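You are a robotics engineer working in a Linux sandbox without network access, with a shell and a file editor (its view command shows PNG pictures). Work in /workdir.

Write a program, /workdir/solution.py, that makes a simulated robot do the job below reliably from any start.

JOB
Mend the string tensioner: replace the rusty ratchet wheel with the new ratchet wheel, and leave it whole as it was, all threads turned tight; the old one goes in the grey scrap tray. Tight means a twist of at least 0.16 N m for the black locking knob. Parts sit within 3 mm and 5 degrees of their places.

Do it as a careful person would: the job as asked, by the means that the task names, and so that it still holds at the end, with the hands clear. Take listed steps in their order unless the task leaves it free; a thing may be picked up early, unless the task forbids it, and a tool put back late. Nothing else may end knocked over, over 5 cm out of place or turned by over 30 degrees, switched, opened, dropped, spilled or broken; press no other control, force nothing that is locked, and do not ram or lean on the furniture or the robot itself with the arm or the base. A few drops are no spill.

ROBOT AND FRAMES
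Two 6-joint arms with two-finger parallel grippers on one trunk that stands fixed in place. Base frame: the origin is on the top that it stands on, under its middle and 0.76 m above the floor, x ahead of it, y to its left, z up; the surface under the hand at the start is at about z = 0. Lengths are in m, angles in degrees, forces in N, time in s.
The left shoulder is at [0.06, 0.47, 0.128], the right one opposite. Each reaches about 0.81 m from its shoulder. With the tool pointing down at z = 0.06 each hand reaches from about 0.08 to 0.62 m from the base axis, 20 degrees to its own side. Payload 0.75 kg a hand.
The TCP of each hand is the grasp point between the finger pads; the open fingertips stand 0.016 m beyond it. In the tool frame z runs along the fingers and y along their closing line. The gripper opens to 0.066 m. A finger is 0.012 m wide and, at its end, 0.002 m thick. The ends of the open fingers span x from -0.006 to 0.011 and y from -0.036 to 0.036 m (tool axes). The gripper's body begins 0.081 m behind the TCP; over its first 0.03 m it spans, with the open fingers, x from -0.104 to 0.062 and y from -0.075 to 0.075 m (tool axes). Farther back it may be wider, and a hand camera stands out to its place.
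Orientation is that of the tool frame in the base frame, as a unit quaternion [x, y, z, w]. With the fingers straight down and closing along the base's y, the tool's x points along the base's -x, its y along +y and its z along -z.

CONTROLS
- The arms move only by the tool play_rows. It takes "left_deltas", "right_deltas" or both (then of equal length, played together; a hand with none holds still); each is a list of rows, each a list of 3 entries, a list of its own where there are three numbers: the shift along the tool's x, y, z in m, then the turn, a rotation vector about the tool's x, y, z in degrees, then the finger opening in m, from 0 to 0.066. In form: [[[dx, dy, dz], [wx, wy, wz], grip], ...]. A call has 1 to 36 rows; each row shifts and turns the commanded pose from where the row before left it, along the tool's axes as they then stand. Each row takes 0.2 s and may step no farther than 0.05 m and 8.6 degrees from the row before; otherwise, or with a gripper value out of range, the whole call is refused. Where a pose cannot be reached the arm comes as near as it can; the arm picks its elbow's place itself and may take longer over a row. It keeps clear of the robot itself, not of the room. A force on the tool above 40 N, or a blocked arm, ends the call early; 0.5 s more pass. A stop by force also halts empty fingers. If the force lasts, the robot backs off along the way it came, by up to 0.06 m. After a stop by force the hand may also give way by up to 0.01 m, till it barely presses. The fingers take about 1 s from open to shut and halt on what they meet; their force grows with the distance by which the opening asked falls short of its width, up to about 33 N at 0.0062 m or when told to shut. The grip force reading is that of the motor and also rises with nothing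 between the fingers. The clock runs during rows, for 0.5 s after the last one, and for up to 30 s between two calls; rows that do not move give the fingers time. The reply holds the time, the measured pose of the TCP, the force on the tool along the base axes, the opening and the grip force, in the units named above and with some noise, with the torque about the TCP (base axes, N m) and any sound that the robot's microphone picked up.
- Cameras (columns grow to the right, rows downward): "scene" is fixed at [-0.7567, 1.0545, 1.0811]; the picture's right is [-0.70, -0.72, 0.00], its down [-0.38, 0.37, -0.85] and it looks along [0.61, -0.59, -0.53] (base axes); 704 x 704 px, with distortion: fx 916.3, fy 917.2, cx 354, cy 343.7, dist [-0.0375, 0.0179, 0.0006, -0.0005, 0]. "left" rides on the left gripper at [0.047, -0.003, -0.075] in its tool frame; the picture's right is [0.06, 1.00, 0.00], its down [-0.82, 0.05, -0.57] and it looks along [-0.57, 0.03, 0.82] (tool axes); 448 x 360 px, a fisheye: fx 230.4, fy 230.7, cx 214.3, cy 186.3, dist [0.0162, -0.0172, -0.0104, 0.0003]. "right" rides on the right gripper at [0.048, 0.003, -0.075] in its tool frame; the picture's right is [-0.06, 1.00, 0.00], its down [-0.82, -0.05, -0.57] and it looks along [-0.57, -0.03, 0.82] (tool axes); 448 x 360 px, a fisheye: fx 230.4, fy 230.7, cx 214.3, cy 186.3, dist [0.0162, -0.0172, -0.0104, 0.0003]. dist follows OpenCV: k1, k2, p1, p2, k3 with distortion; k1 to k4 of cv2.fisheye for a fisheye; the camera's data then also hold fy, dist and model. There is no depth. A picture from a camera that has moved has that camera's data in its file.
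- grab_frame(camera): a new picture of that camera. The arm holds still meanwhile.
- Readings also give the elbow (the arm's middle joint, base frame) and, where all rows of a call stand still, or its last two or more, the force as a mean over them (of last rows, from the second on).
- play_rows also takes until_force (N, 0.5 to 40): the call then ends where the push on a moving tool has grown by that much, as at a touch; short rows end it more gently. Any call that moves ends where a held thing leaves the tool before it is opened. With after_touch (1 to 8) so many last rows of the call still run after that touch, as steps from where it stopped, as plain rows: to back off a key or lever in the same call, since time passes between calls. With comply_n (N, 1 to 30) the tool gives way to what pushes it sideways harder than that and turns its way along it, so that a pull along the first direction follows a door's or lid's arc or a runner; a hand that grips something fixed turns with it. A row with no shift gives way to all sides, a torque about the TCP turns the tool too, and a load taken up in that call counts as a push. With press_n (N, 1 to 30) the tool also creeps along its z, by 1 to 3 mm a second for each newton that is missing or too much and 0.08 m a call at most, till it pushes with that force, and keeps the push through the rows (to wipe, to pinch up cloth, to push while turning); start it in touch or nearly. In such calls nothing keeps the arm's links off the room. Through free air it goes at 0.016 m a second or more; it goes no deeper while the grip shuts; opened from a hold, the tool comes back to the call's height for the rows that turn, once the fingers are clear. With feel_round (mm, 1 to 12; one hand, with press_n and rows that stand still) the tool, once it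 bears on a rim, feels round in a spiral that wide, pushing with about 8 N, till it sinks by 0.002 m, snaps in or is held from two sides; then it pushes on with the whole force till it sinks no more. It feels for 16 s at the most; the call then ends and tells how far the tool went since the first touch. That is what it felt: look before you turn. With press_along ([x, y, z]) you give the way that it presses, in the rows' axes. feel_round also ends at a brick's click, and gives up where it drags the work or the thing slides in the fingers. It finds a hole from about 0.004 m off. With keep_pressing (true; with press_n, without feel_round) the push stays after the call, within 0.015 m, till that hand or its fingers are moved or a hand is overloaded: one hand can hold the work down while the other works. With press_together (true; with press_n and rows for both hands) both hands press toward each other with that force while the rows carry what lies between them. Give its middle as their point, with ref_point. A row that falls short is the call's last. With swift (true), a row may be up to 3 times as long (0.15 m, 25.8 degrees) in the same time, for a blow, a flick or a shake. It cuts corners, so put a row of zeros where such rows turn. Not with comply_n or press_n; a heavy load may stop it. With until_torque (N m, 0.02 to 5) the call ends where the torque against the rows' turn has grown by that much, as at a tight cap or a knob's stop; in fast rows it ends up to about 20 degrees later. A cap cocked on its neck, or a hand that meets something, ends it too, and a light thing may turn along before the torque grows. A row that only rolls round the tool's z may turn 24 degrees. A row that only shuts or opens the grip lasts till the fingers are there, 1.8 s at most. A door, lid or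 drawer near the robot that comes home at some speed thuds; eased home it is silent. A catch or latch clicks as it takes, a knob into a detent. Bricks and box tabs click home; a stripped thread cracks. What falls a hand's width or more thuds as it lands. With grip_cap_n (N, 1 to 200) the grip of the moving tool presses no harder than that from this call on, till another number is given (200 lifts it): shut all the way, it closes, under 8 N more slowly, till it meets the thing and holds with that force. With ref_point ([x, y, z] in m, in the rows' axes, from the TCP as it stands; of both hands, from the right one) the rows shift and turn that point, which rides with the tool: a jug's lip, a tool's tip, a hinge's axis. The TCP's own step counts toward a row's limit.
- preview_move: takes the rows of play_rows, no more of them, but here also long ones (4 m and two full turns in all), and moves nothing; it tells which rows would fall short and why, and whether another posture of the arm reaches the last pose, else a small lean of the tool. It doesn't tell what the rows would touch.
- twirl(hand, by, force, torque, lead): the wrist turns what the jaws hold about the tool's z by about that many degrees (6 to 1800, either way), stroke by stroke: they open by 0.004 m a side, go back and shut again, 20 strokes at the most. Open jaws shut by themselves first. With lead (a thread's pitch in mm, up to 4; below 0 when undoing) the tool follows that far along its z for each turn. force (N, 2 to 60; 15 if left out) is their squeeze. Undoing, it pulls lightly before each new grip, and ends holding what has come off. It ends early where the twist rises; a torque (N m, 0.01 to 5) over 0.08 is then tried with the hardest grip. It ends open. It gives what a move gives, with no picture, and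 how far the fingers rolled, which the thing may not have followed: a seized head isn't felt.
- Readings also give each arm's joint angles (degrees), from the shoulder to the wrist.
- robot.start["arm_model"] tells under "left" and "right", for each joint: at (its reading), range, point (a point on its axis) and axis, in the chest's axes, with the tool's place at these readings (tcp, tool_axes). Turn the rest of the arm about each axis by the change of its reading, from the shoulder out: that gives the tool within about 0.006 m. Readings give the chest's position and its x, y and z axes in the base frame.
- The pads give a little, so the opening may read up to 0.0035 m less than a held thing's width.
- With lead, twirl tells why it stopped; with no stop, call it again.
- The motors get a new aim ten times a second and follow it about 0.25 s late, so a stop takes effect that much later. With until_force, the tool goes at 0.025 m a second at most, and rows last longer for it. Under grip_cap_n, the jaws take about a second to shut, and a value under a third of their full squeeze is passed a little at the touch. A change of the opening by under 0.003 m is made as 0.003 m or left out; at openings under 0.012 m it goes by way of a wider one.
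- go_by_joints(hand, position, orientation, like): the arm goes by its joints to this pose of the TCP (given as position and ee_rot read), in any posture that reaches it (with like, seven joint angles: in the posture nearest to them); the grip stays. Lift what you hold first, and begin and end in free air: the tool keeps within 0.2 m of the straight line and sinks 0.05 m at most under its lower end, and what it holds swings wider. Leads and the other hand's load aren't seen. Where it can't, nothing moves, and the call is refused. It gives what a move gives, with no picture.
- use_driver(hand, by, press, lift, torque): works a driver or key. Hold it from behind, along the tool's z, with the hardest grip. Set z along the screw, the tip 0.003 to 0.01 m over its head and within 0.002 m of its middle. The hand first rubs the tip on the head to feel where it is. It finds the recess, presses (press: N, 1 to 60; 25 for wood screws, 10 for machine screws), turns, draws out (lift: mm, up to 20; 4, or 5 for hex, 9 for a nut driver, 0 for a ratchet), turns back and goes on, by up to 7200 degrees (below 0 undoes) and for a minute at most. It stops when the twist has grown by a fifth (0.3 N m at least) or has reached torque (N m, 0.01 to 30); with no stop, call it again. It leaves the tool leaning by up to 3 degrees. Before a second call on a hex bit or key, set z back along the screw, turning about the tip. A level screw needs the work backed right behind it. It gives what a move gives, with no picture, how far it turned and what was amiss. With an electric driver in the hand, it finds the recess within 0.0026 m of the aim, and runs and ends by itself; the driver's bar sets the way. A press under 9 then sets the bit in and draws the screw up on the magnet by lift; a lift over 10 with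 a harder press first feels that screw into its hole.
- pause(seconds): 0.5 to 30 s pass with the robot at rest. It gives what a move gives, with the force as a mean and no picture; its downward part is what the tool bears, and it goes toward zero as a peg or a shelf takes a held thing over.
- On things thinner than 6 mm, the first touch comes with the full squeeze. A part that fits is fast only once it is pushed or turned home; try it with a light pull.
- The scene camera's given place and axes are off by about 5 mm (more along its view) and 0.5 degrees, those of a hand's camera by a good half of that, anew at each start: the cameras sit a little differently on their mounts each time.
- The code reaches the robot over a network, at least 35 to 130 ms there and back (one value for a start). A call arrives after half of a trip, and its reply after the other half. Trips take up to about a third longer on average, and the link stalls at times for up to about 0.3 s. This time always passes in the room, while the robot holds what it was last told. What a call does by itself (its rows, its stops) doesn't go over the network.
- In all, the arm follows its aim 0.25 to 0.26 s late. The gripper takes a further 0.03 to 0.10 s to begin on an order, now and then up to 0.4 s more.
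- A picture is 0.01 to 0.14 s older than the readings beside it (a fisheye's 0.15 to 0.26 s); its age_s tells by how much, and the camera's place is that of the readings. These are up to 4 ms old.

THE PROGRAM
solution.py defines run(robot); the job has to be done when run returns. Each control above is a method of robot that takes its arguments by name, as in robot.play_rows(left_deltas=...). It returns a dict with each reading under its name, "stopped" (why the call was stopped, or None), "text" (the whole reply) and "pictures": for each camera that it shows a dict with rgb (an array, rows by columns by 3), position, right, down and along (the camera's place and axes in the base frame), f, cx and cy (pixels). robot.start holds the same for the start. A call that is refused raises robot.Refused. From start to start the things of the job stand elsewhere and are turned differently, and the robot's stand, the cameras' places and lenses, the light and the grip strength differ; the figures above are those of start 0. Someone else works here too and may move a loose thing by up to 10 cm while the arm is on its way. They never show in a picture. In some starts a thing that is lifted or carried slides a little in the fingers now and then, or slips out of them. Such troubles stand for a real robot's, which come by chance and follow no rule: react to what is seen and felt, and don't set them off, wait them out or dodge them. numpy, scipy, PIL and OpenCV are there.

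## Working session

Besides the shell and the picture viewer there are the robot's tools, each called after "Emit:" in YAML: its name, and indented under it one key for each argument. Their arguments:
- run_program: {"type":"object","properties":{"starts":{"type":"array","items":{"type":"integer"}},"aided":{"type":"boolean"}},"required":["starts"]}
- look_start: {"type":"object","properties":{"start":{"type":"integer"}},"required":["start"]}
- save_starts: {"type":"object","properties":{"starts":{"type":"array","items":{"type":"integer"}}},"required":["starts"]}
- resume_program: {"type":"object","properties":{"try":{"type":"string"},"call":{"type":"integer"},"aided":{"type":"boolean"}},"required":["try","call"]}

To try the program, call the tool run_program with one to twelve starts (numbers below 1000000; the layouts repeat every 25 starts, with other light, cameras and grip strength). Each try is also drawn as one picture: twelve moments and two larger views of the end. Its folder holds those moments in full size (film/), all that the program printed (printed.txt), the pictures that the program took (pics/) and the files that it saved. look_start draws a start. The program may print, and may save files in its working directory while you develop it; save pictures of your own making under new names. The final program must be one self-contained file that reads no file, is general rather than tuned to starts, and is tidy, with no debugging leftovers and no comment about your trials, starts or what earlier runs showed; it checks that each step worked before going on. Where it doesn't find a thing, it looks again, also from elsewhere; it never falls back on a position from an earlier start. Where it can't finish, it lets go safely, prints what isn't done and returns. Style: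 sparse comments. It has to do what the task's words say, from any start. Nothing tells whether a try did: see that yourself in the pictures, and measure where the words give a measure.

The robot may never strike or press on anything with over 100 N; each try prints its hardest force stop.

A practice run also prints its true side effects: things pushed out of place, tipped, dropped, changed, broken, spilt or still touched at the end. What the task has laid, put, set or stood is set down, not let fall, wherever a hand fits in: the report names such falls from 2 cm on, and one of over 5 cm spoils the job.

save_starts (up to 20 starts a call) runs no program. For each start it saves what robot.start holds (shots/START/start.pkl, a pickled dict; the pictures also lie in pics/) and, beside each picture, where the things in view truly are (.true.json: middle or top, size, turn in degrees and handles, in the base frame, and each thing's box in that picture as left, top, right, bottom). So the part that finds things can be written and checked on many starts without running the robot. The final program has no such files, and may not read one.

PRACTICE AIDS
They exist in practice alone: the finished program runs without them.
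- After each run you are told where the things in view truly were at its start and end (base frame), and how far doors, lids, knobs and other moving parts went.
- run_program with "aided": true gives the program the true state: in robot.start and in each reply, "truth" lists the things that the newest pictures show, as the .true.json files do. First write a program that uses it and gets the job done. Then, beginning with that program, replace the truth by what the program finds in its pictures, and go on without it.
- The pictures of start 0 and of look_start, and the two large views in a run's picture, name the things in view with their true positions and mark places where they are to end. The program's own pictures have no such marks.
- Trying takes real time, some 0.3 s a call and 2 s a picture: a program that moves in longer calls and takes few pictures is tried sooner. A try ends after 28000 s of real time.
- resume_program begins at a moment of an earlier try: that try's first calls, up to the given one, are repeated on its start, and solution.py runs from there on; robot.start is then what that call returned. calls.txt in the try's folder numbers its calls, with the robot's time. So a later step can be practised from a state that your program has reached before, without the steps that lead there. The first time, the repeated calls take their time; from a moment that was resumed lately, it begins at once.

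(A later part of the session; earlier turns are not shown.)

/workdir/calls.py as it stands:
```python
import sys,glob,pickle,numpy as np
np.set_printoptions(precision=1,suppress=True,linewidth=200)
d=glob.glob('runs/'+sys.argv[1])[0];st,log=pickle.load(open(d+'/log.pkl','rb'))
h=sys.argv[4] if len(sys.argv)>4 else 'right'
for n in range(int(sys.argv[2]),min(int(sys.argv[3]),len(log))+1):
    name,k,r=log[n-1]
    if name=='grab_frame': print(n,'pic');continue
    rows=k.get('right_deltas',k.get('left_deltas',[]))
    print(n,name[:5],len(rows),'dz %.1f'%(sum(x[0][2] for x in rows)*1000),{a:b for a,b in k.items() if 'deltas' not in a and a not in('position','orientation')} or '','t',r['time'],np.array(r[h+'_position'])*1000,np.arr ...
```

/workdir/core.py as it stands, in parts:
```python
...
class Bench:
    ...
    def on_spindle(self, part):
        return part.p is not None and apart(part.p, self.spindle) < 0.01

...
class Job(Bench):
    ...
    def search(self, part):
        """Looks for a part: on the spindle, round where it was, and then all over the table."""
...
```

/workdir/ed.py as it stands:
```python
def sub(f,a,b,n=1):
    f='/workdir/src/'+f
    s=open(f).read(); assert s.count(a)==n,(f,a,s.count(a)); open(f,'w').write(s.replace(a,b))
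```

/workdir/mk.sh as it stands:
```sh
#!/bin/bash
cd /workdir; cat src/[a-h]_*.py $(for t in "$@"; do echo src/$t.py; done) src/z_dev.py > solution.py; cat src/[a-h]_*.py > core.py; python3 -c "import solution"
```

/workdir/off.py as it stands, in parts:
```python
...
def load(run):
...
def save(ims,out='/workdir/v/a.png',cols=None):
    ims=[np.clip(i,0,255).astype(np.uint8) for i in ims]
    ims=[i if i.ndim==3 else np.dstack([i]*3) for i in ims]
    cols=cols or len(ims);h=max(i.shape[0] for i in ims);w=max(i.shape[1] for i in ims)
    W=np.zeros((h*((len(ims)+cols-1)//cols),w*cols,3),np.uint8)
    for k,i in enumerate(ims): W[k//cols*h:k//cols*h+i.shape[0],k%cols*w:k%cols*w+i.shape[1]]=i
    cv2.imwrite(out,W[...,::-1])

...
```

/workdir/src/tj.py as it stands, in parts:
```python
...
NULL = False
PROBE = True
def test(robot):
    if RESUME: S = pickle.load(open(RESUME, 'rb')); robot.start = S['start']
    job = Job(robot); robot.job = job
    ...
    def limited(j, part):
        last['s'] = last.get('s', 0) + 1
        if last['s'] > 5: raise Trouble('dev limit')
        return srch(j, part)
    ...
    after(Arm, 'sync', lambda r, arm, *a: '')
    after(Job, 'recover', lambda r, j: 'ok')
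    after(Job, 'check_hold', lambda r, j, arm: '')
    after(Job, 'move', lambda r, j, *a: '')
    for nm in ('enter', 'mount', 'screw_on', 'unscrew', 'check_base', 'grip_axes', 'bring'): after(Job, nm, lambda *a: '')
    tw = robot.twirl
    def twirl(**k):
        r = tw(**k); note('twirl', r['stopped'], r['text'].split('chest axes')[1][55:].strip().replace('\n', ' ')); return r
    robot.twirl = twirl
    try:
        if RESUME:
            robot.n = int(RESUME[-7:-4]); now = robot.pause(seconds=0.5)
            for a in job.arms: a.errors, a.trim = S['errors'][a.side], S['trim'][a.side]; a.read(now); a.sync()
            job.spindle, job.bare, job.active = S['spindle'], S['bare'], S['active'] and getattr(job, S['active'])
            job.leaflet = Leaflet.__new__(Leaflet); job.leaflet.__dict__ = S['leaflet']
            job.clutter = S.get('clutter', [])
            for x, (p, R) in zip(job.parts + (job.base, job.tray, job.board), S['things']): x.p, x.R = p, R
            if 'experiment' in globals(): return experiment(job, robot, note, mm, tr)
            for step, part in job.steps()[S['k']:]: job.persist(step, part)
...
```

```bash
cd /workdir && for f in runs/0[12]*/notes.txt; do grep -A12 -E 'left the tool|check_hold' $f | grep -E 'left the tool|search' | cut -c1-130 | sed "s|^|$(echo $f | cut -d/ -f2) |"; done | sed 's/send in row//; s/held thing left the tool;//' ; ls runs | wc -l
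```

```text
022_start1 160   290  6 (he  [183.6 -38.7 123.6] F [ 0. -1.  7.]
022_start1 168   302 search brass drum half [183.4 -43.1 58.0] T[192.0 -49.0 52.0] t0
022_start14 154   274  13 he  [186.2 221.3 75.2] F [0. 1. 3.]
022_start14 170   305 search blue drum half [199.1 173.4 15.2] T[195.0 172.0 7.0] t0
022_start16 142   260  9 (he  [185.0 -195.5 101.2] F [0. 1. 2.]
022_start16 158   292 search blue drum half [169.1 -169.9 35.5] T[172.0 -171.0 29.0] t0
022_start19 144   263  7 (e   [248.0 31.6 140.2] F [ 1. -1.  4.]
022_start19 152   275 search blue drum half [245.3 33.7 72.7] T[237.0 41.0 66.0] t0
022_start7 260   439  5 (he  [276.4 -171.8 104.0] F [0. 0. 2.]
022_start7 276   474 search brass drum half [296.6 -198.6 14.8] T[297.0 -209.0 7.0] t0
023_start34 213   372  9 (e   [205.1 173.2 75.0] F [0. 0. 3.]
023_start34 244   436 search new ratchet wheel [122.3 197.9 15.8] T[113.0 198.0 8.0] t0
024_start62 175   314  6 (he  [189.4 -123.1 109.2] F [-0. -0.  7.]
024_start62 183   325 search rusty ratchet wheel [188.2 -127.2 44.1] T[194.0 -133.0 38.0] t0
026_start82 140   263  11 the held thing left the tool [292.4 -200.5 59.5] F [-0. -0.  2.]
026_start82 157   299 search blue drum half [298.3 -204.1 14.7] T[298.0 -214.0 7.0] t0
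026_start83 177   319  6 (he  [198.3 -85.0 107.1] F [ 0. -1.  7.]
026_start83 185   334 search rusty ratchet wheel [199.0 -87.0 44.6] T[197.0 -83.0 38.0] t0
026_start83 283   495  5 (he  [310.2 -207.4 40.5] F [-1. -1.  3.]
026_start83 300   529 search blue drum half [310.1 -209.1 14.5] T[310.0 -205.0 7.0] t0
026_start86 209   369  9 (e   [240.7 0.0 130.9] F [-1.  2.  8.]
026_start86 219   391 search new ratchet wheel [240.4 2.9 44.6] T[246.0 -1.0 38.0] t0
028_start44 163   301  5 (e   [248.5 31.0 112.7] F [1. 0. 8.]
028_start44 171   313 search brass drum half [246.1 32.8 59.3] T[237.0 41.0 52.0] t0
028_start88 224   396  6 (he  [159.8 40.7 107.5] F [ 1. -1.  2.]
028_start88 243   437 search new ratchet wheel [152.4 70.4 26.9] T[155.0 67.0 18.0] t27
028_start89 200   371  5 (e   [307.1 231.0 50.1] F [ 0. -0.  2.]
028_start89 217   406 search new ratchet wheel [301.9 228.2 21.1] T[297.0 226.0 14.0] t15
028_start90 182   352  7 (e   [191.3 37.1 129.2] F [0. 2. 7.]
028_start90 190   362 search brass drum half [192.4 38.9 58.7] T[183.0 42.0 52.0] t0
112
```

```bash
cd /workdir && cat > src/tf.py <<'E'

PROBE = False
LIMIT = 14
def faults(job, robot, note, mm):
    rng = np.random.default_rng(int(abs(robot.start['left_position'][0]) * 1e5) + 7)
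    st = dict(left=None, done=set())
    take = Job.take
    def take2(j, arm, part):
        key = (part.name, j.on_spindle(part))
        st['left'] = None
        if part.name.split()[0] in ('rusty', 'new', 'brass', 'blue') and key not in st['done'] and rng.random() < 0.7:
            st['done'].add(key); st['left'] = rng.uniform(0.09, 0.22) if key[1] else rng.uniform(0.03, 0.25)
        return take(j, arm, part)
    Job.take = take2
    play = robot.play_rows
    def play_rows(**k):
        arm = job.active
        if not (arm and arm.holds and st['left'] is not None) or 'until_force' in k: return play(**k)
        key = arm.side + '_deltas'; rows = k[key]
        for i, row in enumerate(rows):
            st['left'] -= np.linalg.norm(row[0])
            if st['left'] < 0:
                st['left'] = None; still = [0, 0, 0]
                r = play(**{key: rows[:i] + [[x[0], x[1], 0.058] for x in rows[i:i + 3]] + [[still, still, 0.058]] * 2})
                r = dict(play(**{key: [[still, still, 0.0]] * 2})); r['stopped'] = 'xxxxxxxxINJECTED  '
                return r
        return play(**k)
    robot.play_rows = play_rows
E
python3 - <<'E'
from ed import sub
sub('tj.py', "PROBE = True\n", "PROBE = True\nLIMIT = 5\n")
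sub('tj.py', "last['s'] > 5", "last['s'] > LIMIT")
sub('tj.py', "    robot.twirl = twirl\n", "    robot.twirl = twirl\n    if 'faults' in globals(): faults(job, robot, note, mm)\n")
E
./mk.sh tj tf
```

```text
(no output)
```

Emit:
run_program:
  starts: [1000,1001,1002,1003,1013,1015]
  aided: true

```text
start 1000: the program ran to its end; ended at 581 s after 283 calls; force stops 0; side effects: none; picture: runs/030_start1000/film.png
truly, at the start (base frame, m): tensioner base middle [0.29, -0.054, 0.061], turned -76.0 degrees; new ratchet wheel middle [0.217, 0.25, 0.016], turned 8.0 degrees; brass drum half middle [0.29, -0.054, 0.052], turned -76.0 degrees; blue drum half middle [0.29, -0.054, 0.066], turned -76.0 degrees; white nylon collar middle [0.29, -0.054, 0.081], turned -76.0 degrees; red hand wheel middle [0.29, -0.054, 0.098], turned -76.0 degrees; black locking knob middle [0.29, -0.054, 0.12], turned -76.0 degrees; rusty ratchet wheel middle [0.29, -0.054, 0.038], turned -76.0 degrees; winder scrap top [0.295, -0.33, 0.004], turned -114.0 degrees; grey scrap tray middle [0.295, -0.33, 0.016], turned -114.0 degrees; string hook middle [0.403, 0.603, 0.006], turned 96.0 degrees; stringing awl middle [0.396, 0.667, 0.006], turned 70.0 degrees; tensioner leaflet middle [0.536, -0.09, 0.133], turned -85.0 degrees; spare part board middle [0.244, 0.222, 0.01], turned -98.0 degrees
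truly, at the end (base frame, m): tensioner base middle [0.29, -0.054, 0.061], turned -76.0 degrees; new ratchet wheel middle [0.217, 0.25, 0.016], turned 8.0 degrees; brass drum half middle [0.29, -0.054, 0.052], turned -76.0 degrees; blue drum half middle [0.218, -0.082, 0.02], turned -75.0 degrees; white nylon collar middle [0.224, -0.221, 0.008], turned -88.0 degrees; red hand wheel middle [0.148, -0.165, 0.009], turned -130.0 degrees; black locking knob middle [0.115, -0.236, 0.013], turned -87.0 degrees; rusty ratchet wheel middle [0.29, -0.054, 0.038], turned -76.0 degrees; winder scrap top [0.295, -0.33, 0.004], turned -114.0 degrees; spare part board middle [0.244, 0.222, 0.01], turned -98.0 degrees; grey scrap tray middle [0.295, -0.33, 0.016], turned -114.0 degrees; string hook middle [0.403, 0.603, 0.006], turned 96.0 degrees; stringing awl middle [0.396, 0.667, 0.006], turned 70.0 degrees; purple racket string middle [0.64, 0.457, 0.001]; tensioner leaflet middle [0.536, -0.09, 0.133], turned -85.0 degrees
Trying again: the blue drum half is not where it should be.
<run_path>.Trouble: the blue drum half was not found ['run', 'test', 'run', 'persist', 'recover', 'limited', 'search']

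start 1001: the program ran to its end; ended at 741 s after 401 calls; force stops 0; side effects: winder wheel is still touched; picture: runs/030_start1001/film.png
truly, at the start (base frame, m): tensioner base middle [0.191, -0.048, 0.061], turned -97.0 degrees; new ratchet wheel middle [0.123, 0.212, 0.015], turned 118.0 degrees; brass drum half middle [0.191, -0.048, 0.052], turned -97.0 degrees; blue drum half middle [0.191, -0.048, 0.066], turned -97.0 degrees; white nylon collar middle [0.191, -0.048, 0.081], turned -97.0 degrees; red hand wheel middle [0.191, -0.048, 0.098], turned -97.0 degrees; black locking knob middle [0.191, -0.048, 0.12], turned -97.0 degrees; rusty ratchet wheel middle [0.191, -0.048, 0.038], turned -97.0 degrees; winder scrap top [0.219, -0.352, 0.004], turned -58.0 degrees; grey scrap tray middle [0.219, -0.352, 0.016], turned -58.0 degrees; string hook middle [0.303, 0.603, 0.006], turned 96.0 degrees; stringing awl middle [0.296, 0.667, 0.006], turned 70.0 degrees; purple racket string middle [0.54, 0.457, 0.001]; tensioner leaflet middle [0.434, -0.052, 0.133], turned -94.0 degrees; spare part board middle [0.17, 0.207, 0.01], turned -67.0 degrees; torn-off packet strip middle [0.515, 0.664, 0.0], its own corners [[0.564, 0.639, 0.0], [0.569, 0.658, 0.0], [0.465, 0.688, 0.0], [0.46, 0.67, 0.0]], 100% lying open
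truly, at the end (base frame, m): tensioner base middle [0.191, -0.048, 0.061], turned -97.0 degrees; new ratchet wheel middle [0.191, -0.047, 0.115], turned 20.0 degrees; brass drum half middle [0.273, -0.477, 0.007], turned -80.0 degrees; blue drum half middle [0.154, -0.243, 0.007], turned -56.0 degrees; white nylon collar middle [0.338, -0.405, 0.008], turned -174.0 degrees; red hand wheel middle [0.224, -0.224, 0.009], turned -94.0 degrees; black locking knob middle [0.117, -0.224, 0.013], turned -122.0 degrees; rusty ratchet wheel middle [0.223, -0.356, 0.012], turned 140.0 degrees; winder scrap top [0.223, -0.357, 0.004], turned -58.0 degrees; grey scrap tray middle [0.223, -0.357, 0.016], turned -58.0 degrees; tensioner leaflet middle [0.434, -0.052, 0.133], turned -94.0 degrees; spare part board middle [0.169, 0.206, 0.01], turned -67.0 degrees
Trying again: the blue drum half is not where it should be.
Trying again: the brass drum half is not where it should be.
Trying again: the brass drum half is not where it should be.
Trying again: the rusty ratchet wheel is not where it should be.
Trying again: the rusty ratchet wheel is not where it should be.
Trying again: the rusty ratchet wheel is not where it should be.
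Trying again: the new ratchet wheel is not where it should be.
Trying again: the new ratchet wheel jams on the spindle.
Trying again: the left arm cannot reach [ 0.18 -0.06  0.15].
Trying again: the left arm cannot reach [ 0.18 -0.06  0.15].
Trying again: the left arm cannot reach [ 0.18 -0.06  0.15].
Trying again: the left arm cannot reach [ 0.18 -0.06  0.15].
Trying again: the left arm cannot reach [ 0.18 -0.06  0.15].
<run_path>.Trouble: the left arm cannot reach [ 0.18 -0.06  0.15] ['run', 'test', 'run', 'persist']

start 1002: the program ran to its end; ended at 999 s after 557 calls; force stops 0; side effects: none; picture: runs/030_start1002/film.png
truly, at the start (base frame, m): tensioner base middle [0.2, -0.021, 0.061], turned -57.0 degrees; new ratchet wheel middle [0.198, 0.234, 0.015], turned 53.0 degrees; brass drum half middle [0.2, -0.021, 0.052], turned -57.0 degrees; blue drum half middle [0.2, -0.021, 0.066], turned -57.0 degrees; white nylon collar middle [0.2, -0.021, 0.081], turned -57.0 degrees; red hand wheel middle [0.2, -0.021, 0.098], turned -57.0 degrees; black locking knob middle [0.2, -0.021, 0.12], turned -57.0 degrees; rusty ratchet wheel middle [0.2, -0.021, 0.038], turned -57.0 degrees; winder scrap top [0.235, -0.272, 0.004], turned -56.0 degrees; grey scrap tray middle [0.235, -0.272, 0.016], turned -56.0 degrees; purple racket string middle [0.54, 0.457, 0.001]; string hook middle [0.303, 0.603, 0.006], turned 96.0 degrees; tensioner leaflet middle [0.441, -0.108, 0.133], turned -90.0 degrees; stringing awl middle [0.296, 0.667, 0.006], turned 70.0 degrees; torn-off packet strip middle [0.514, 0.664, 0.0], its own corners [[0.563, 0.64, 0.0], [0.569, 0.658, 0.0], [0.465, 0.688, 0.0], [0.46, 0.67, 0.0]], 100% lying open; green-grip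 racket middle [0.599, 0.345, 0.011], turned 86.0 degrees
truly, at the end (base frame, m): tensioner base middle [0.2, -0.022, 0.061], turned -57.0 degrees; new ratchet wheel middle [0.2, -0.022, 0.038], turned 71.0 degrees; brass drum half middle [0.199, -0.022, 0.052], turned -54.0 degrees; blue drum half middle [0.2, -0.021, 0.066], turned -32.0 degrees; white nylon collar middle [0.2, -0.021, 0.081], turned -57.0 degrees; red hand wheel middle [0.2, -0.022, 0.098], turned -57.0 degrees; black locking knob middle [0.2, -0.022, 0.12], turned -30.0 degrees; rusty ratchet wheel middle [0.23, -0.275, 0.012], turned -146.0 degrees; winder scrap top [0.231, -0.275, 0.004], turned -55.0 degrees; grey scrap tray middle [0.231, -0.275, 0.016], turned -55.0 degrees; spare part board middle [0.141, 0.226, 0.01], turned -113.0 degrees; string hook middle [0.303, 0.603, 0.006], turned 96.0 degrees; tensioner leaflet middle [0.441, -0.108, 0.133], turned -90.0 degrees; purple racket string middle [0.54, 0.457, 0.001]
Trying again: the rusty ratchet wheel is not where it should be.
Trying again: the new ratchet wheel is not where it should be.
Trying again: the brass drum half is not where it should be.
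Trying again: the brass drum half is held askew.
Trying again: the blue drum half is not where it should be.
done

start 1003: the program ran to its end; ended at 744 s after 378 calls; force stops 0; side effects: none; picture: runs/030_start1003/film.png
truly, at the start (base frame, m): tensioner base middle [0.178, 0.022, 0.061], turned -106.0 degrees; new ratchet wheel middle [0.16, 0.214, 0.016], turned -70.0 degrees; brass drum half middle [0.178, 0.022, 0.052], turned -106.0 degrees; blue drum half middle [0.178, 0.022, 0.066], turned -106.0 degrees; white nylon collar middle [0.178, 0.022, 0.081], turned -106.0 degrees; red hand wheel middle [0.178, 0.022, 0.098], turned -106.0 degrees; black locking knob middle [0.178, 0.022, 0.12], turned -106.0 degrees; rusty ratchet wheel middle [0.178, 0.022, 0.038], turned -106.0 degrees; winder scrap top [0.264, -0.348, 0.004], turned -110.0 degrees; tensioner leaflet middle [0.491, -0.186, 0.133], turned -99.0 degrees; spare part board middle [0.191, 0.208, 0.01], turned -94.0 degrees; grey scrap tray middle [0.264, -0.348, 0.016], turned -110.0 degrees
truly, at the end (base frame, m): tensioner base middle [0.178, 0.022, 0.061], turned -106.0 degrees; new ratchet wheel middle [0.178, 0.022, 0.038], turned -83.0 degrees; brass drum half middle [0.26, 0.113, 0.02], turned -46.0 degrees; blue drum half middle [0.285, 0.175, 0.007], turned -24.0 degrees; white nylon collar middle [0.077, 0.184, 0.008], turned -120.0 degrees; red hand wheel middle [0.241, 0.318, 0.009], turned -65.0 degrees; black locking knob middle [0.097, 0.239, 0.013], turned -89.0 degrees; rusty ratchet wheel middle [0.266, -0.347, 0.012], turned 160.0 degrees; winder scrap top [0.264, -0.348, 0.004], turned -110.0 degrees; grey scrap tray middle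 [0.264, -0.348, 0.016], turned -110.0 degrees; spare part board middle [0.191, 0.208, 0.01], turned -94.0 degrees; tensioner leaflet middle [0.491, -0.186, 0.133], turned -99.0 degrees; string hook middle [0.353, 0.603, 0.006], turned 96.0 degrees; stringing awl middle [0.346, 0.667, 0.006], turned 70.0 degrees; purple racket string middle [0.59, 0.457, 0.001]; green-grip racket middle [0.649, 0.345, 0.011], turned 86.0 degrees
Trying again: the new ratchet wheel is not where it should be.
Trying again: the brass drum half is not where it should be.
<run_path>.Trouble: the brass drum half was not found ['run', 'test', 'run', 'persist', 'recover', 'limited', 'search']

start 1013: the program ran to its end; ended at 980 s after 533 calls; force stops 0; side effects: none; picture: runs/030_start1013/film.png
truly, at the start (base frame, m): tensioner base middle [0.195, -0.065, 0.061], turned -109.0 degrees; new ratchet wheel middle [0.275, 0.186, 0.015], turned 0.0 degrees; brass drum half middle [0.195, -0.065, 0.052], turned -109.0 degrees; blue drum half middle [0.195, -0.065, 0.066], turned -109.0 degrees; white nylon collar middle [0.195, -0.065, 0.081], turned -109.0 degrees; red hand wheel middle [0.195, -0.065, 0.098], turned -109.0 degrees; black locking knob middle [0.195, -0.065, 0.12], turned -109.0 degrees; rusty ratchet wheel middle [0.195, -0.065, 0.038], turned -109.0 degrees; winder scrap top [0.367, -0.31, 0.004], turned -68.0 degrees; stringing awl middle [0.446, 0.617, 0.006], turned 70.0 degrees; grey scrap tray middle [0.367, -0.31, 0.016], turned -68.0 degrees; string hook middle [0.453, 0.553, 0.006], turned 96.0 degrees; spare part board middle [0.308, 0.154, 0.01], turned -81.0 degrees
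truly, at the end (base frame, m): tensioner base middle [0.194, -0.065, 0.061], turned -109.0 degrees; new ratchet wheel middle [0.195, -0.065, 0.038], turned -18.0 degrees; brass drum half middle [0.195, -0.065, 0.052], turned -115.0 degrees; blue drum half middle [0.195, -0.065, 0.066], turned 17.0 degrees; white nylon collar middle [0.195, -0.065, 0.081], turned -96.0 degrees; red hand wheel middle [0.195, -0.065, 0.098], turned -108.0 degrees; black locking knob middle [0.194, -0.065, 0.12], turned -129.0 degrees; rusty ratchet wheel middle [0.366, -0.309, 0.012], turned 45.0 degrees; winder scrap top [0.367, -0.31, 0.004], turned -68.0 degrees; grey scrap tray middle [0.367, -0.31, 0.016], turned -68.0 degrees; spare part board middle [0.308, 0.154, 0.01], turned -81.0 degrees; stringing awl middle [0.446, 0.617, 0.006], turned 70.0 degrees; string hook middle [0.453, 0.553, 0.006], turned 96.0 degrees; tensioner leaflet middle [0.56, -0.119, 0.133], turned -88.0 degrees
Trying again: the blue drum half is not where it should be.
Trying again: the blue drum half is not where it should be.
Trying again: the rusty ratchet wheel is not where it should be.
Trying again: the new ratchet wheel is not where it should be.
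Trying again: the brass drum half is not where it should be.
done

start 1015: the program ran to its end; ended at 541 s after 264 calls; force stops 0; side effects: none; picture: runs/030_start1015/film.png
truly, at the start (base frame, m): tensioner base middle [0.183, 0.042, 0.061], turned -101.0 degrees; new ratchet wheel middle [0.143, 0.269, 0.013], turned 62.0 degrees; brass drum half middle [0.183, 0.042, 0.052], turned -101.0 degrees; blue drum half middle [0.183, 0.042, 0.066], turned -101.0 degrees; white nylon collar middle [0.183, 0.042, 0.081], turned -101.0 degrees; red hand wheel middle [0.183, 0.042, 0.098], turned -101.0 degrees; black locking knob middle [0.183, 0.042, 0.12], turned -101.0 degrees; rusty ratchet wheel middle [0.183, 0.042, 0.038], turned -101.0 degrees; winder scrap top [0.157, -0.296, 0.004], turned -109.0 degrees; tensioner leaflet middle [0.389, -0.145, 0.133], turned -88.0 degrees; grey scrap tray middle [0.157, -0.296, 0.016], turned -109.0 degrees; string hook middle [0.253, 0.603, 0.006], turned 96.0 degrees; stringing awl middle [0.246, 0.667, 0.006], turned 70.0 degrees; purple racket string middle [0.49, 0.457, 0.001]; torn-off packet strip middle [0.464, 0.664, 0.0], its own corners [[0.513, 0.64, 0.0], [0.519, 0.658, 0.0], [0.415, 0.688, 0.0], [0.41, 0.67, 0.0]], 100% lying open; clipper lever middle [0.358, 0.772, 0.013], turned to -0.0 degrees (shut 0.0, open 16.0)
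truly, at the end (base frame, m): tensioner base middle [0.183, 0.042, 0.061], turned -101.0 degrees; new ratchet wheel middle [0.143, 0.269, 0.013], turned 62.0 degrees; brass drum half middle [0.183, 0.042, 0.052], turned -101.0 degrees; blue drum half middle [0.185, 0.082, 0.045], turned 82.0 degrees; white nylon collar middle [0.294, 0.204, 0.008], turned -8.0 degrees; red hand wheel middle [0.377, 0.221, 0.009], turned -82.0 degrees; black locking knob middle [0.29, 0.139, 0.013], turned -90.0 degrees; rusty ratchet wheel middle [0.183, 0.042, 0.038], turned -101.0 degrees; winder scrap top [0.157, -0.296, 0.004], turned -109.0 degrees; grey scrap tray middle [0.157, -0.296, 0.016], turned -109.0 degrees; spare part board middle [0.105, 0.224, 0.01], turned -107.0 degrees; tensioner leaflet middle [0.389, -0.145, 0.133], turned -88.0 degrees; purple racket string middle [0.49, 0.457, 0.001]; string hook middle [0.253, 0.603, 0.006], turned 96.0 degrees; stringing awl middle [0.246, 0.667, 0.006], turned 70.0 degrees; green-grip racket middle [0.549, 0.345, 0.011], turned 86.0 degrees
truly, parts that move: clipper lever turns from 0 (shut) to 16 (open) degrees: -0 at the start, -0 to -0 on the way, -0 at the end
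Trying again: the blue drum half is not where it should be.
<run_path>.Trouble: the blue drum half was not found ['run', 'test', 'run', 'persist', 'recover', 'limited', 'search']
```

```bash
cd /workdir && for s in 1000 1001 1002 1003 1013 1015; do echo "## $s"; grep -E 'INJ|!!|search|locate|lower False' runs/030_start$s/notes.txt | cut -c1-150 | head -24; done; python3 - <<'E'
import pickle
for s,n in ((1000,'blue drum half'),(1003,'brass drum half'),(1015,'blue drum half'),(1001,'new ratchet wheel')):
    print(s,pickle.load(open(f'runs/030_start{s}/truth.pkl','rb'))[n])
E
```

```text
## 1000
142   280 send INJECTED   [208.7 -91.9 138.9] F [1. 0. 3.]
142   280 !! check_hold the blue drum half is not where it should be q 0.82
282   581 !! search the blue drum half was not found q 0.41
## 1001
151   297 send INJECTED   [186.6 -125.6 139.0] F [-0. -0.  3.]
151   297 !! check_hold the blue drum half is not where it should be q 0.83
167   328 search blue drum half [151.1 -238.2 10.3] T[154.0 -243.0 7.0] t180
179   348 send INJECTED   [189.6 -148.3 114.7] F [0. 1. 3.]
179   348 !! check_hold the brass drum half is not where it should be q 0.64
195   380 search brass drum half [189.1 -120.7 43.7] T[194.0 -124.0 37.0] t22
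210   402 send INJECTED   [194.3 -129.6 138.3] F [1. 0. 2.]
210   402 !! check_hold the brass drum half is not where it should be q 0.67
226   436 search brass drum half [190.7 -124.8 35.3] T[197.0 -130.0 29.0] t0
256   491 send INJECTED   [193.0 -135.0 128.3] F [0. 0. 3.]
256   491 !! check_hold the rusty ratchet wheel is not where it should be q 0.57
272   524 search rusty ratchet wheel [279.3 -130.9 15.9] T[285.0 -138.0 8.0] t0
284   542 send INJECTED   [272.1 -148.7 86.5] F [-0. -1.  1.]
284   542 !! check_hold the rusty ratchet wheel is not where it should be q 0.62
301   579 search rusty ratchet wheel [277.4 -131.0 14.8] T[283.0 -138.0 8.0] t0
320   610 !! refit the rusty ratchet wheel is not where it should be q 0.31
337   643 search rusty ratchet wheel [221.4 -349.5 19.1] T[223.0 -356.0 12.0] t0
357   671 send INJECTED   [130.5 142.3 76.3] F [0. 0. 3.]
357   671 !! check_hold the new ratchet wheel is not where it should be q 0.52
373   704 search new ratchet wheel [109.8 215.2 23.2] T[122.0 211.0 15.0] t0
400   741 lower False off [0.2 -0.0 78.3] F [ 0. -2.  9.]
400   741 !! mount the new ratchet wheel jams on the spindle q 0.57
400   741 !! move the left arm cannot reach [ 0.18 -0.06  0.15] q 0.57
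400   741 !! move the left arm cannot reach [ 0.18 -0.06  0.15] q 0.57
## 1002
186   359 send INJECTED   [205.9 -24.5 152.3] F [ 0. -0.  3.]
186   359 !! check_hold the rusty ratchet wheel is not where it should be q 0.56
194   372 search rusty ratchet wheel [209.9 -25.5 43.0] T[200.0 -21.0 38.0] t0
230   428 send INJECTED   [216.6 156.7 75.2] F [-0.  0.  1.]
230   428 !! check_hold the new ratchet wheel is not where it should be q 0.62
261   494 search new ratchet wheel [189.8 126.4 16.3] T[178.0 130.0 8.0] t0
298   557 send INJECTED   [226.1 -234.2 74.1] F [-0. -1.  3.]
298   557 !! check_hold the brass drum half is not where it should be q 0.62
314   589 search brass drum half [215.4 -284.6 30.0] T[211.0 -280.0 23.0] t19
326   605 !! bring the brass drum half is held askew q 0.65
372   682 send INJECTED   [238.1 -417.5 75.1] F [ 1. -0.  2.]
372   682 !! check_hold the blue drum half is not where it should be q 0.87
388   716 search blue drum half [233.8 -462.0 14.9] T[230.0 -458.0 7.0] t0
## 1003
198   373 send INJECTED   [152.3 139.3 103.0] F [1. 0. 2.]
198   373 !! check_hold the new ratchet wheel is not where it should be q 0.52
214   405 search new ratchet wheel [146.1 183.9 23.6] T[161.0 182.0 16.0] t0
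250   462 send INJECTED   [204.1 108.7 125.4] F [-0.  3.  1.]
250   462 !! check_hold the brass drum half is not where it should be q 0.57
377   743 !! search the brass drum half was not found q 0.40
## 1013
137   277 send INJECTED   [203.6 -177.6 107.3] F [0. 0. 2.]
137   277 !! check_hold the blue drum half is not where it should be q 0.78
153   309 search blue drum half [199.8 -145.3 36.1] T[203.0 -146.0 29.0] t0
165   331 send INJECTED   [208.4 -184.6 97.5] F [ 0. -1.  3.]
165   331 !! check_hold the blue drum half is not where it should be q 0.70
181   360 search blue drum half [199.9 -144.4 37.0] T[203.0 -145.0 29.0] t0
234   447 send INJECTED   [202.9 -147.0 137.9] F [ 0. -1.  3.]
234   447 !! check_hold the rusty ratchet wheel is not where it should be q 0.52
250   481 search rusty ratchet wheel [260.7 -151.7 19.3] T[264.0 -154.0 13.0] t12
281   534 send INJECTED   [227.8 181.7 75.3] F [-0.  1.  3.]
281   534 !! check_hold the new ratchet wheel is not where it should be q 0.56
297   567 search new ratchet wheel [273.6 187.4 23.1] T[274.0 187.0 15.0] t0
352   656 send INJECTED   [219.7 -176.0 105.3] F [-1.  0.  3.]
352   656 !! check_hold the brass drum half is not where it should be q 0.64
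368   691 search brass drum half [253.8 -199.5 13.9] T[257.0 -200.0 7.0] t0
## 1015
139   272 send INJECTED   [204.0 122.6 137.8] F [1. 1. 4.]
139   272 !! check_hold the blue drum half is not where it should be q 0.67
263   540 !! search the blue drum half was not found q 0.36
1000 {'name': 'blue drum half', 'centre': [0.218, -0.082, 0.02], 'size': [0.048, 0.048, 0.014], 'yaw': -75.0, 'tilt': 143, 'foot_top_z': [0.0, 0.041]}
1003 {'name': 'brass drum half', 'centre': [0.26, 0.113, 0.02], 'size': [0.048, 0.048, 0.014], 'yaw': -46.0, 'tilt': 36, 'foot_top_z': [-0.006, 0.045]}
1015 {'name': 'blue drum half', 'centre': [0.185, 0.082, 0.045], 'size': [0.048, 0.048, 0.014], 'yaw': 82.0, 'tilt': 127, 'foot_top_z': [0.02, 0.07]}
1001 {'name': 'new ratchet wheel', 'centre': [0.191, -0.047, 0.115], 'size': [0.052, 0.052, 0.015], 'yaw': 20.0, 'tilt': 6, 'foot_top_z': [0.104, 0.126]}
```

```bash
cd /workdir && tail -32 runs/030_start1001/notes.txt | cut -c1-170 | head -26; python3 calls.py 030_start1001 383 400 left | cut -c1-200; python3 - <<'E'
from off import *
ims=[]
for run,ns in (('030_start1000',(0,1,2)),('030_start1003',(0,1,2)),('030_start1015',(0,1,2)),('030_start1001',(1,3,4))):
    n0=[int(l.split()[0]) for l in open(f'runs/{run}/notes.txt') if 'INJ' in l][-1 if '1001' not in run else 0]
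    arms,V,st,log=load(run)
    V=[v for v in V if v.n>n0]
    ims+=[V[k].rgb for k in ns]
    del log
save(ims,cols=3)
E
```

```text
342   651 refit new ratch [109.7 215.9 30.1] tilt [0.0 0.0] moved 4.7 q 0.45 T[123.0 212.0 15.0] t0
345   653 refit new ratch [110.1 216.8 27.2] tilt [0.0 0.0] moved 3.1 q 0.49 T[123.0 212.0 15.0] t0
347   657 lower True off [0.6 -1.6 0.7] F [ 0. -1.  5.]
348   657 refit new ratch [110.3 216.7 24.6] tilt [0.0 0.0] moved 2.6 q 0.50 T[123.0 212.0 15.0] t0
350   662 lower True off [0.2 -1.4 1.7] F [ 1. -1.  4.]
351   662 refit new ratch [110.8 216.3 23.9] tilt [0.0 0.0] moved 0.9 q 0.52 T[123.0 212.0 15.0] t0
351   662 reach_round left [-0.0 0.4 2.5] pitch -0
357   671 send INJECTED   [130.5 142.3 76.3] F [0. 0. 3.]
357   671 !! check_hold the new ratchet wheel is not where it should be q 0.52
373   704 confirm new ratch [109.5 209.7 33.7] True q 0.49 T[122.0 211.0 15.0] t0
373   704 search new ratchet wheel [109.8 215.2 23.2] T[122.0 211.0 15.0] t0
373   704 recover ok
376   707 refit new ratch [109.8 216.1 21.9] tilt [0.0 0.0] moved 1.5 q 0.52 T[122.0 211.0 15.0] t0
378   711 lower True off [0.7 -1.2 0.4] F [ 1. -1.  5.]
379   711 refit new ratch [109.2 216.0 23.6] tilt [0.0 0.0] moved 1.8 q 0.52 T[122.0 211.0 15.0] t0
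379   711 reach_round left [1.1 1.3 -0.8] pitch 1
385   722 in_hand new ratch [181.1 -42.7 166.0] held [0.5 0.0 -0.7] tilt [5.9 -0.1] w 51.4 F [-3. 14. -8.] q 0.59 T[188.0 -47.0 159.0] t2
387   727 aim off [0.6 0.1 -1.8]
389   730 send in row 5 (e force on the tool changed  [183.5 -46.4 128.8] F [ 0. -3.  2.]
391   731 in_hand new ratch [184.0 -43.5 125.8] held [0.2 0.1 -0.3] tilt [6.8 -0.1] w 51.4 F [ 0. -5.  2.] q 0.57 T[191.0 -47.0 119.0] t6
393   733 send in row 1 (e force on the tool changed  [183.1 -46.2 124.3] F [-0.  6.  3.]
396   736 send in row 1 (e force on the tool changed  [183.1 -46.3 124.2] F [-0.  3.  7.]
399   740 send in row 1 (e force on the tool changed  [183.1 -46.3 124.1] F [-0. -0.  9.]
400   741 lower False off [0.2 -0.0 78.3] F [ 0. -2.  9.]
400   741 !! mount the new ratchet wheel jams on the spindle q 0.57
400   741 !! move the left arm cannot reach [ 0.18 -0.06  0.15] q 0.57
383 play_ 24 dz -120.2  t 721.3 [186.7 -53.5 165.7] [-0.7  6.9 -4.2] w 51.4 
384 go_by 0 dz 0.0 {'hand': 'left', 'like': [77.1, 40.0, 0.0, 41.2, -2.0, 97.7, -21.6]} t 722.1 [186.9 -54.4 167.3] [-2.6 13.5 -7.6] w 51.4 
385 pic
386 play_ 9 dz 15.9  t 724.6 [189.2 -56.3 137.9] [  4.3 -23.2   2.7] w 51.4 
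387 play_ 9 dz -1.2  t 727.0 [190.2 -55.6 139.3] [  5.  -22.4   3. ] w 51.4 
388 play_ 12 dz 19.9 {'until_force': 8} t 728.7 [190.6 -55.4 133.1] [-3.1 16.6 -7.1] w 51.4 stopped in row 5 (left hand): the force on the tool changed 
389 go_by 0 dz 0.0 {'hand': 'left', 'like': [77.4, 49.1, 0.0, 30.9, -3.9, 105.7, -21.8]} t 729.5 [190.2 -55.6 127.5] [ 0.3 -3.4  2.1] w 51.4 
390 play_ 4 dz 0.0  t 730.9 [190.1 -55.5 127. ] [ 0.7 -4.4  2. ] w 51.4 
391 pic
392 play_ 19 dz 81.8 {'until_force': 10} t 732.1 [189.8 -55.4 126.4] [ 0.2 -2.8 -0.4] w 51.4 stopped in row 1 (left hand): the force on the tool changed 
393 go_by 0 dz 0.0 {'hand': 'left', 'like': [77.5, 49.8, 0.0, 31.0, -3.9, 105.7, -21.8]} t 732.9 [189.8 -55.5 123. ] [-0.2  6.   2.7] w 51.4 
394 play_ 4 dz 0.0  t 734.3 [189.8 -55.5 123. ] [-1.6  5.   3.9] w 51.4 
395 play_ 18 dz 75.1 {'until_force': 13} t 735.4 [189.9 -55.5 122.9] [ 1.2 -7.7  4.8] w 51.4 stopped in row 1 (left hand): the force on the tool changed 
396 go_by 0 dz 0.0 {'hand': 'left', 'like': [77.5, 50.0, 0.0, 31.3, -3.9, 105.5, -21.8]} t 736.2 [189.8 -55.5 122.9] [-0.5  3.   7.3] w 51.4 
397 play_ 4 dz 0.0  t 737.6 [189.8 -55.5 122.9] [-0.2  1.4  7.2] w 51.4 
398 play_ 18 dz 71.7 {'until_force': 15} t 739.0 [189.9 -55.5 123. ] [-1.7  6.6 -4.1] w 51.4 stopped in row 1 (left hand): the force on the tool changed 
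399 go_by 0 dz 0.0 {'hand': 'left', 'like': [77.5, 49.8, 0.0, 31.6, -3.9, 105.2, -21.8]} t 739.9 [189.8 -55.5 122.9] [-0.3 -0.5  9.2] w 51.4 
400 play_ 4 dz 0.0  t 741.3 [189.8 -55.5 122.9] [-0.5 -2.   9.2] w 51.4 
```

View /workdir/v/a.png

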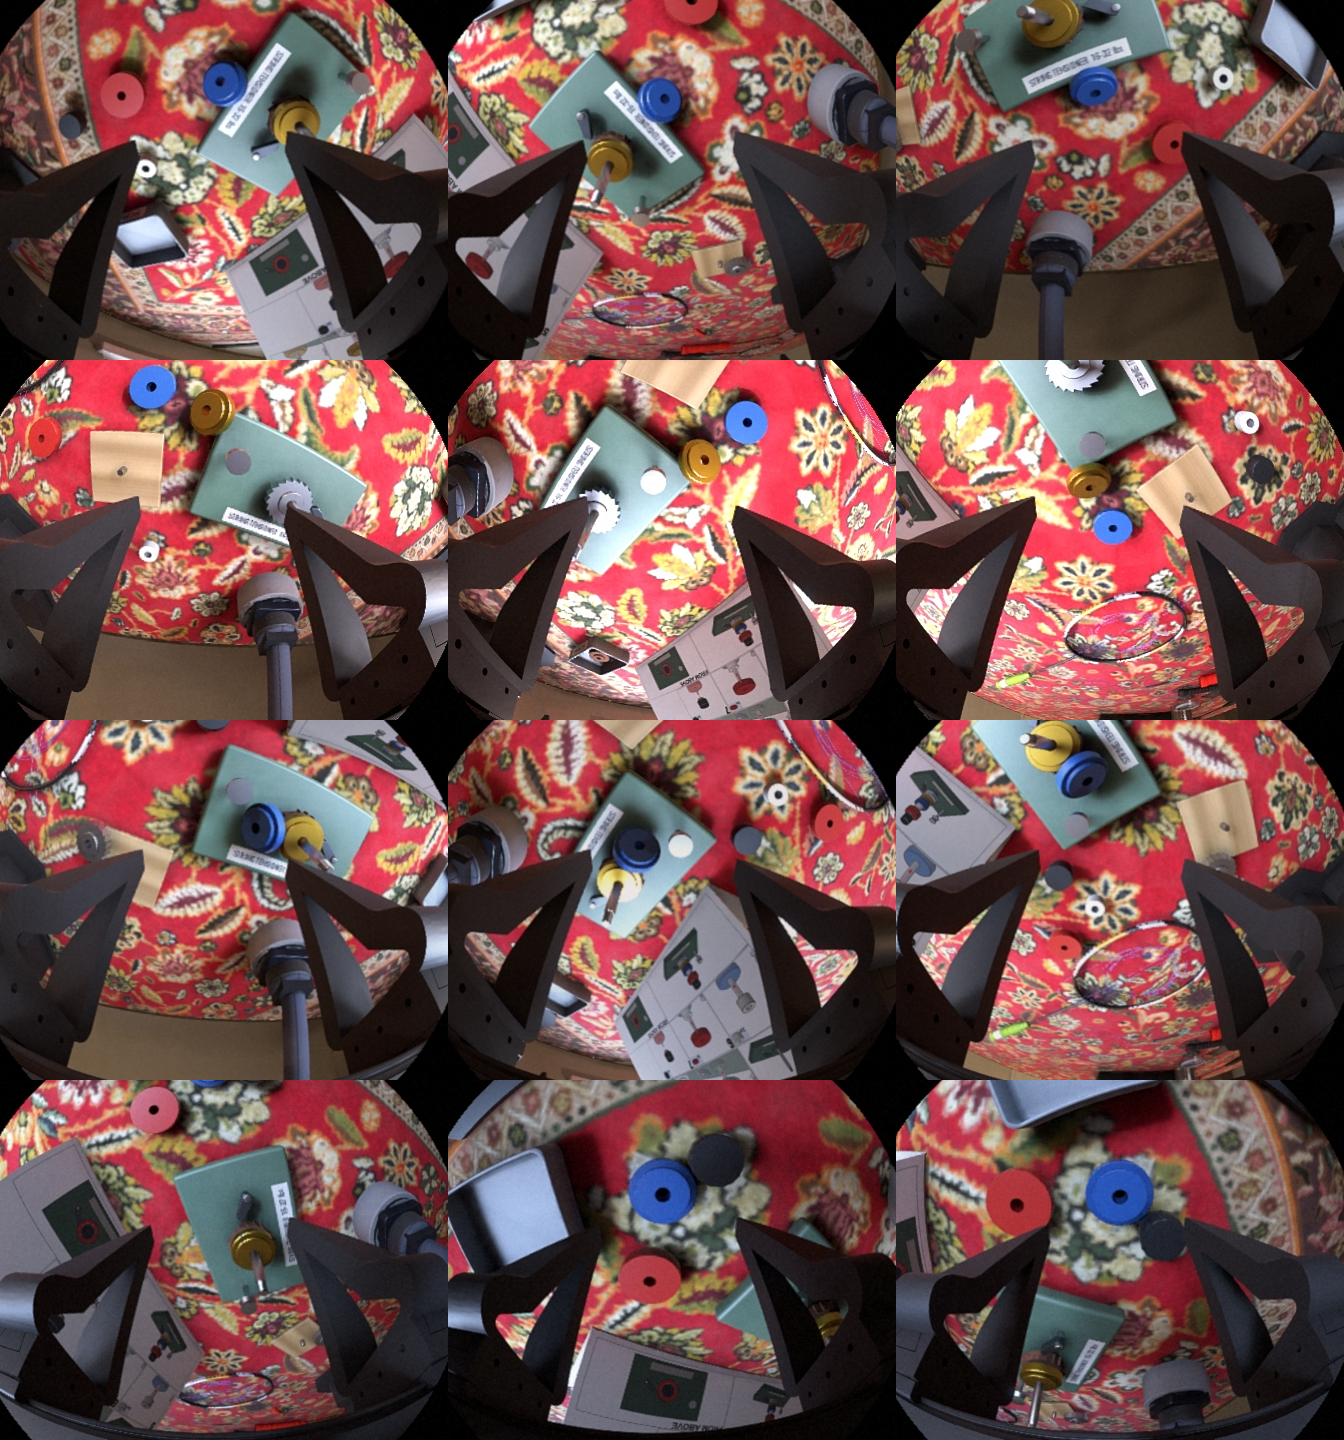

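```bash
cd /workdir && python3 - <<'E'
import glob,re,collections
D=collections.defaultdict(list)
for f in sorted(glob.glob('runs/02[678]_*/notes.txt')+glob.glob('runs/030_*/notes.txt')):
    last=None;seq=[]
    for l in open(f):
        w=l.split()
        if w[2]=='reach_round':
            if seq: D[last].append('/'.join(seq))
            seq=[]
        if w[2]=='in_hand':
            m=re.search(r'tilt \[(\S+) (\S+)\].* t(\d+)',l); last=w[3]
            if m: seq.append('%.0f:%s'%(float(m[1]),m[3]))
for k in D: print(k,' '.join(D[k]),'\n')
E
```

```text
black 1:0 -1:0/-1:0 2:0 -0:1/-1:1/-1:1/-1:1/-1:0 -1:0 -1:0/-1:0/-2:0/-1:0/-2:0/-2:1/-2:1/-2:1/-2:1/-2:1/-1:0 1:0 0:0/-1:2/-1:2/-2:3/-0:0 1:1 0:0/0:1/0:1/0:1/0:1/0:0 -1:0 0:0/1:0 0:1 -1:0/-1:0/-1:0/-2:2/-2:2/-2:2/-0:0 1:1 -0:0/-1:0 -2:1 -1:0/-1:0/-1:1/-1:0/-1:1/-1:1/-1:1/-1:0 -0:0 -1:0/-1:0/-1:0 -1:0 -0:0/-1:1/-0:0 -1:1 -0:0/-0:1/-1:0 -1:0 -0:1 -1:0 1:0 2:0 4:4/5:1 0:0/-0:0/0:0 -1:0 -2:1 -1:0 2:0 -1:0 -1:0 3:0 -0:0/-0:0 0:0 1:0/0:0 2:0 1:0/0:1/1:0 1:0 0:0/-1:1/1:0 -2:2 1:0/-1:0 1:0 1:1/-0:0 1:0 0:0/-0:0/0:1/-0:1/-0:1/-0:1/-0:1/0:0 -1:0 -1:0/-2:1/-2:1/-2:2/-2:2/-3:2/-1:0 0:0 1:0 1:0/0:0/0:0/-0:0 1:0 -5:0/-5:0 0:0 -1:0/-1:1/-1:0 -0:0 -1:1 -1:1 1:0 1:1 1:0 

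red 1:0 -0:1/-0:0 -1:0 -0:1/-1:0 -2:0 -1:1/-0:0 0:0 -1:2/-1:1 1:1 0:0/-0:0 1:0 1:1/0:1 -0:0 -0:0/-0:0 0:0 -1:1/-2:0 -1:0 -1:0/-1:0 2:0 -1:0/-1:0 0:0 -0:1/-1:0 0:0 -0:1/-1:1 -1:0 -1:0/-1:0 -1:0 -0:0/-1:0 -0:0 -1:1/-1:1 -0:0 -0:1/-1:0 -0:0 1:0/0:1 0:0 1:2/1:2 -1:0 -1:1/-1:0 -0:0 0:1/-0:0 -0:0 -1:0/-1:0 0:0 1:1/1:0 -1:1 -1:0/-1:1/-1:0 0:0 -1:1/-1:0 0:0 -0:1/-1:1 0:0 -1:1/-0:0 -0:0 0:1/-0:0 0:0 0:1/1:1 2:0 0:1/1:0 1:0 -0:1/-0:0 1:0 1:1/1:0 -0:0 -1:1/-1:1 0:0 1:0 0:0/0:0 1:0 -0:1/-0:1 -0:0 -1:1/-1:0 1:0 1:0 -0:0 -0:0/0:0 1:0 0:0 -0:0/-1:0 1:0 

white -0:0 -0:0/-0:0 1:0 -14:1/-13:2 -2:2/-3:1 -1:1 -2:1/-2:1/-2:1/-2:0 0:0 2:1/1:0 1:1 1:0/2:0/1:0/1:1 -1:0 -1:1/-0:1 -0:0 -0:0/-1:0 -1:0 -2:0/-3:0 -0:0 -1:0/-1:0 0:0 -1:0/-1:0 -0:1 -1:1/-1:0 -1:0 -1:0/-2:0 -1:0 -2:0/-1:0 -1:1 -1:0/-1:0 -0:1 -1:1/-1:0 1:0 -1:1/-1:0 -1:0 -0:0/-1:1 -0:0 1:1/0:1 -1:0 -1:0/-2:0 -0:0 -0:0/-0:0 -1:0 -1:1/-2:0 0:0 1:1/0:0 2:1 -0:0/-2:1 0:0 -1:1/-1:0 2:0 -0:0/-0:1 -1:1 -2:1/-2:0 -1:0 -1:1/-1:0 0:0 1:1/2:1 2:1 1:0/1:0 1:0 1:1/-0:0 2:0 1:1/0:0 1:1 -0:0/-0:0 -0:0 0:0 0:0/1:0 1:0 -3:4/-3:1 -1:0 -1:0/0:0 0:0 1:0 0:1 -0:0/-0:0 1:0 -0:0 -1:1/-2:0 0:0 

blue 0:1 -1:1/-1:0 1:0 2:3/1:3 -2:0 -2:1/-1:1 0:0 1:1/0:1 -0:0 -0:1/-1:0 -0:0 -0:1/-2:0 0:0 -1:0/-1:0 -1:1/-0:1 -1:0 1:2/0:2 0:0 -1:0/-1:0 0:0 -1:0/-3:0 -1:1 -1:1/-2:0 0:0 -2:0/0:0 1:1 -1:1/-0:1 -1:0 -1:1/-2:0 1:0 -1:0/-2:0 1:1 -1:0/-2:0 0:0 -0:1/-0:1 -0:0 -2:1/-2:0 -0:0 -1:1/-2:0 -0:1 -1:1/-2:0 1:0 1:0/-0:0 1:0 -0:0/-0:1 -0:0 -1:0/-2:0 1:0 -1:1/-2:0 1:0 -1:0/-1:0 -0:0 -1:0/-2:0 -0:0 0:1/1:0 2:0 -1:1/-1:1 0:0 0:0/-1:0 0:0 1:0/1:1 -0:0 -1:1/-1:0 2:0 -0:0 1:0/0:1 0:0 0:1/-1:0 -1:0 -1:1/-1:0 0:0 -2:1/-1:1 1:0 1:0 -1:0/-2:0 

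brass -0:0 -0:1/-0:1 1:0 -1:1/-1:1 -2:0 -0:0/-1:1 -0:0/14:15 1:1/1:1 1:0 0:1/-0:0 -1:1 1:1/-1:0 -1:0 -0:0/-0:0 0:0 -0:1/-0:0 1:0 -0:1/-1:0 0:0 0:0/-0:0 -0:0 0:1/-0:0 -0:0 -0:1/-1:1/-0:1 2:0 0:1/-0:0 -0:0 -0:1/-0:1 2:0 0:1/0:0 -1:0 0:0/-0:0 -0:0 1:1/-1:0 2:0/8:7 1:1/0:1 -1:0 -0:1/-1:0 -0:0 -1:1/-1:0 -0:0 -0:1/-1:0 2:0 1:0/1:0 -1:0 0:0/1:0 -0:0 -0:0/-1:0 0:1 1:0/-2:3/-2:3 0:1 -0:0/-1:0 -0:0 -0:1/-0:0 -0:0 0:0/-2:0 2:0 0:0/2:0 -1:1 0:1/1:0 1:1 1:1/-0:0 2:0 0:1/-0:0 0:0 0:0 0:1/0:0 -0:1 0:1/0:0 -1:0 -0:0/-0:1/-0:1 4:1 0:1 14:1 0:0/-4:0 1:0 0:0 0:0/-0:0 

rusty 1:0 -0:1 2:1 1:1 1:1 1:1 1:1 1:1 2:0 1:0 -0:1 1:1 1:1 2:1 1:1 1:0 0:1 -1:0 0:1 1:1 2:0 2:0 0:0 1:1 1:0 0:0 1:0 1:0 1:1 2:1 1:1 2:0 0:0 1:1 -0:1 0:1 -2:3 2:0 1:0 3:5 

new 1:3 2:1/2:2 2:2/2:2 0:5/2:6 2:1/4:1 4:2/-7:12/-8:13/-8:2/-8:2/-9:2/-9:2/-12:7/-12:7/-12:3 4:1/4:0 6:0 1:1/0:0 1:2 1:1/1:0 6:1 0:1/-0:0 4:1 1:0/1:0/14:18 2:0 2:0/0:0 6:4 2:4/9:4 4:5 0:2/0:0 5:0/4:4 5:2/4:3/6:1 3:2/2:3 6:3 2:1/2:1 4:1/3:4 3:3 2:1/2:0 -0:5 3:1/3:1 4:1 3:2 2:1/2:1 7:1/9:5/7:6 2:1 1:1/1:0/0:0/0:1/0:0/0:0/1:0/1:1/2:2/2:2/3:2/3:2/3:2/3:3 4:1 0:1/-0:1 2:1/3:1 6:5 6:1/3:6 3:2 3:1/2:4 5:2/5:4 8:3/8:4 5:1/7:4 6:2/5:4 0:2 0:1/0:0 7:0 2:3/1:2 7:3/6:4 3:0/5:3 1:1/3:2 5:2/3:6 4:1 2:1/2:0 
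```

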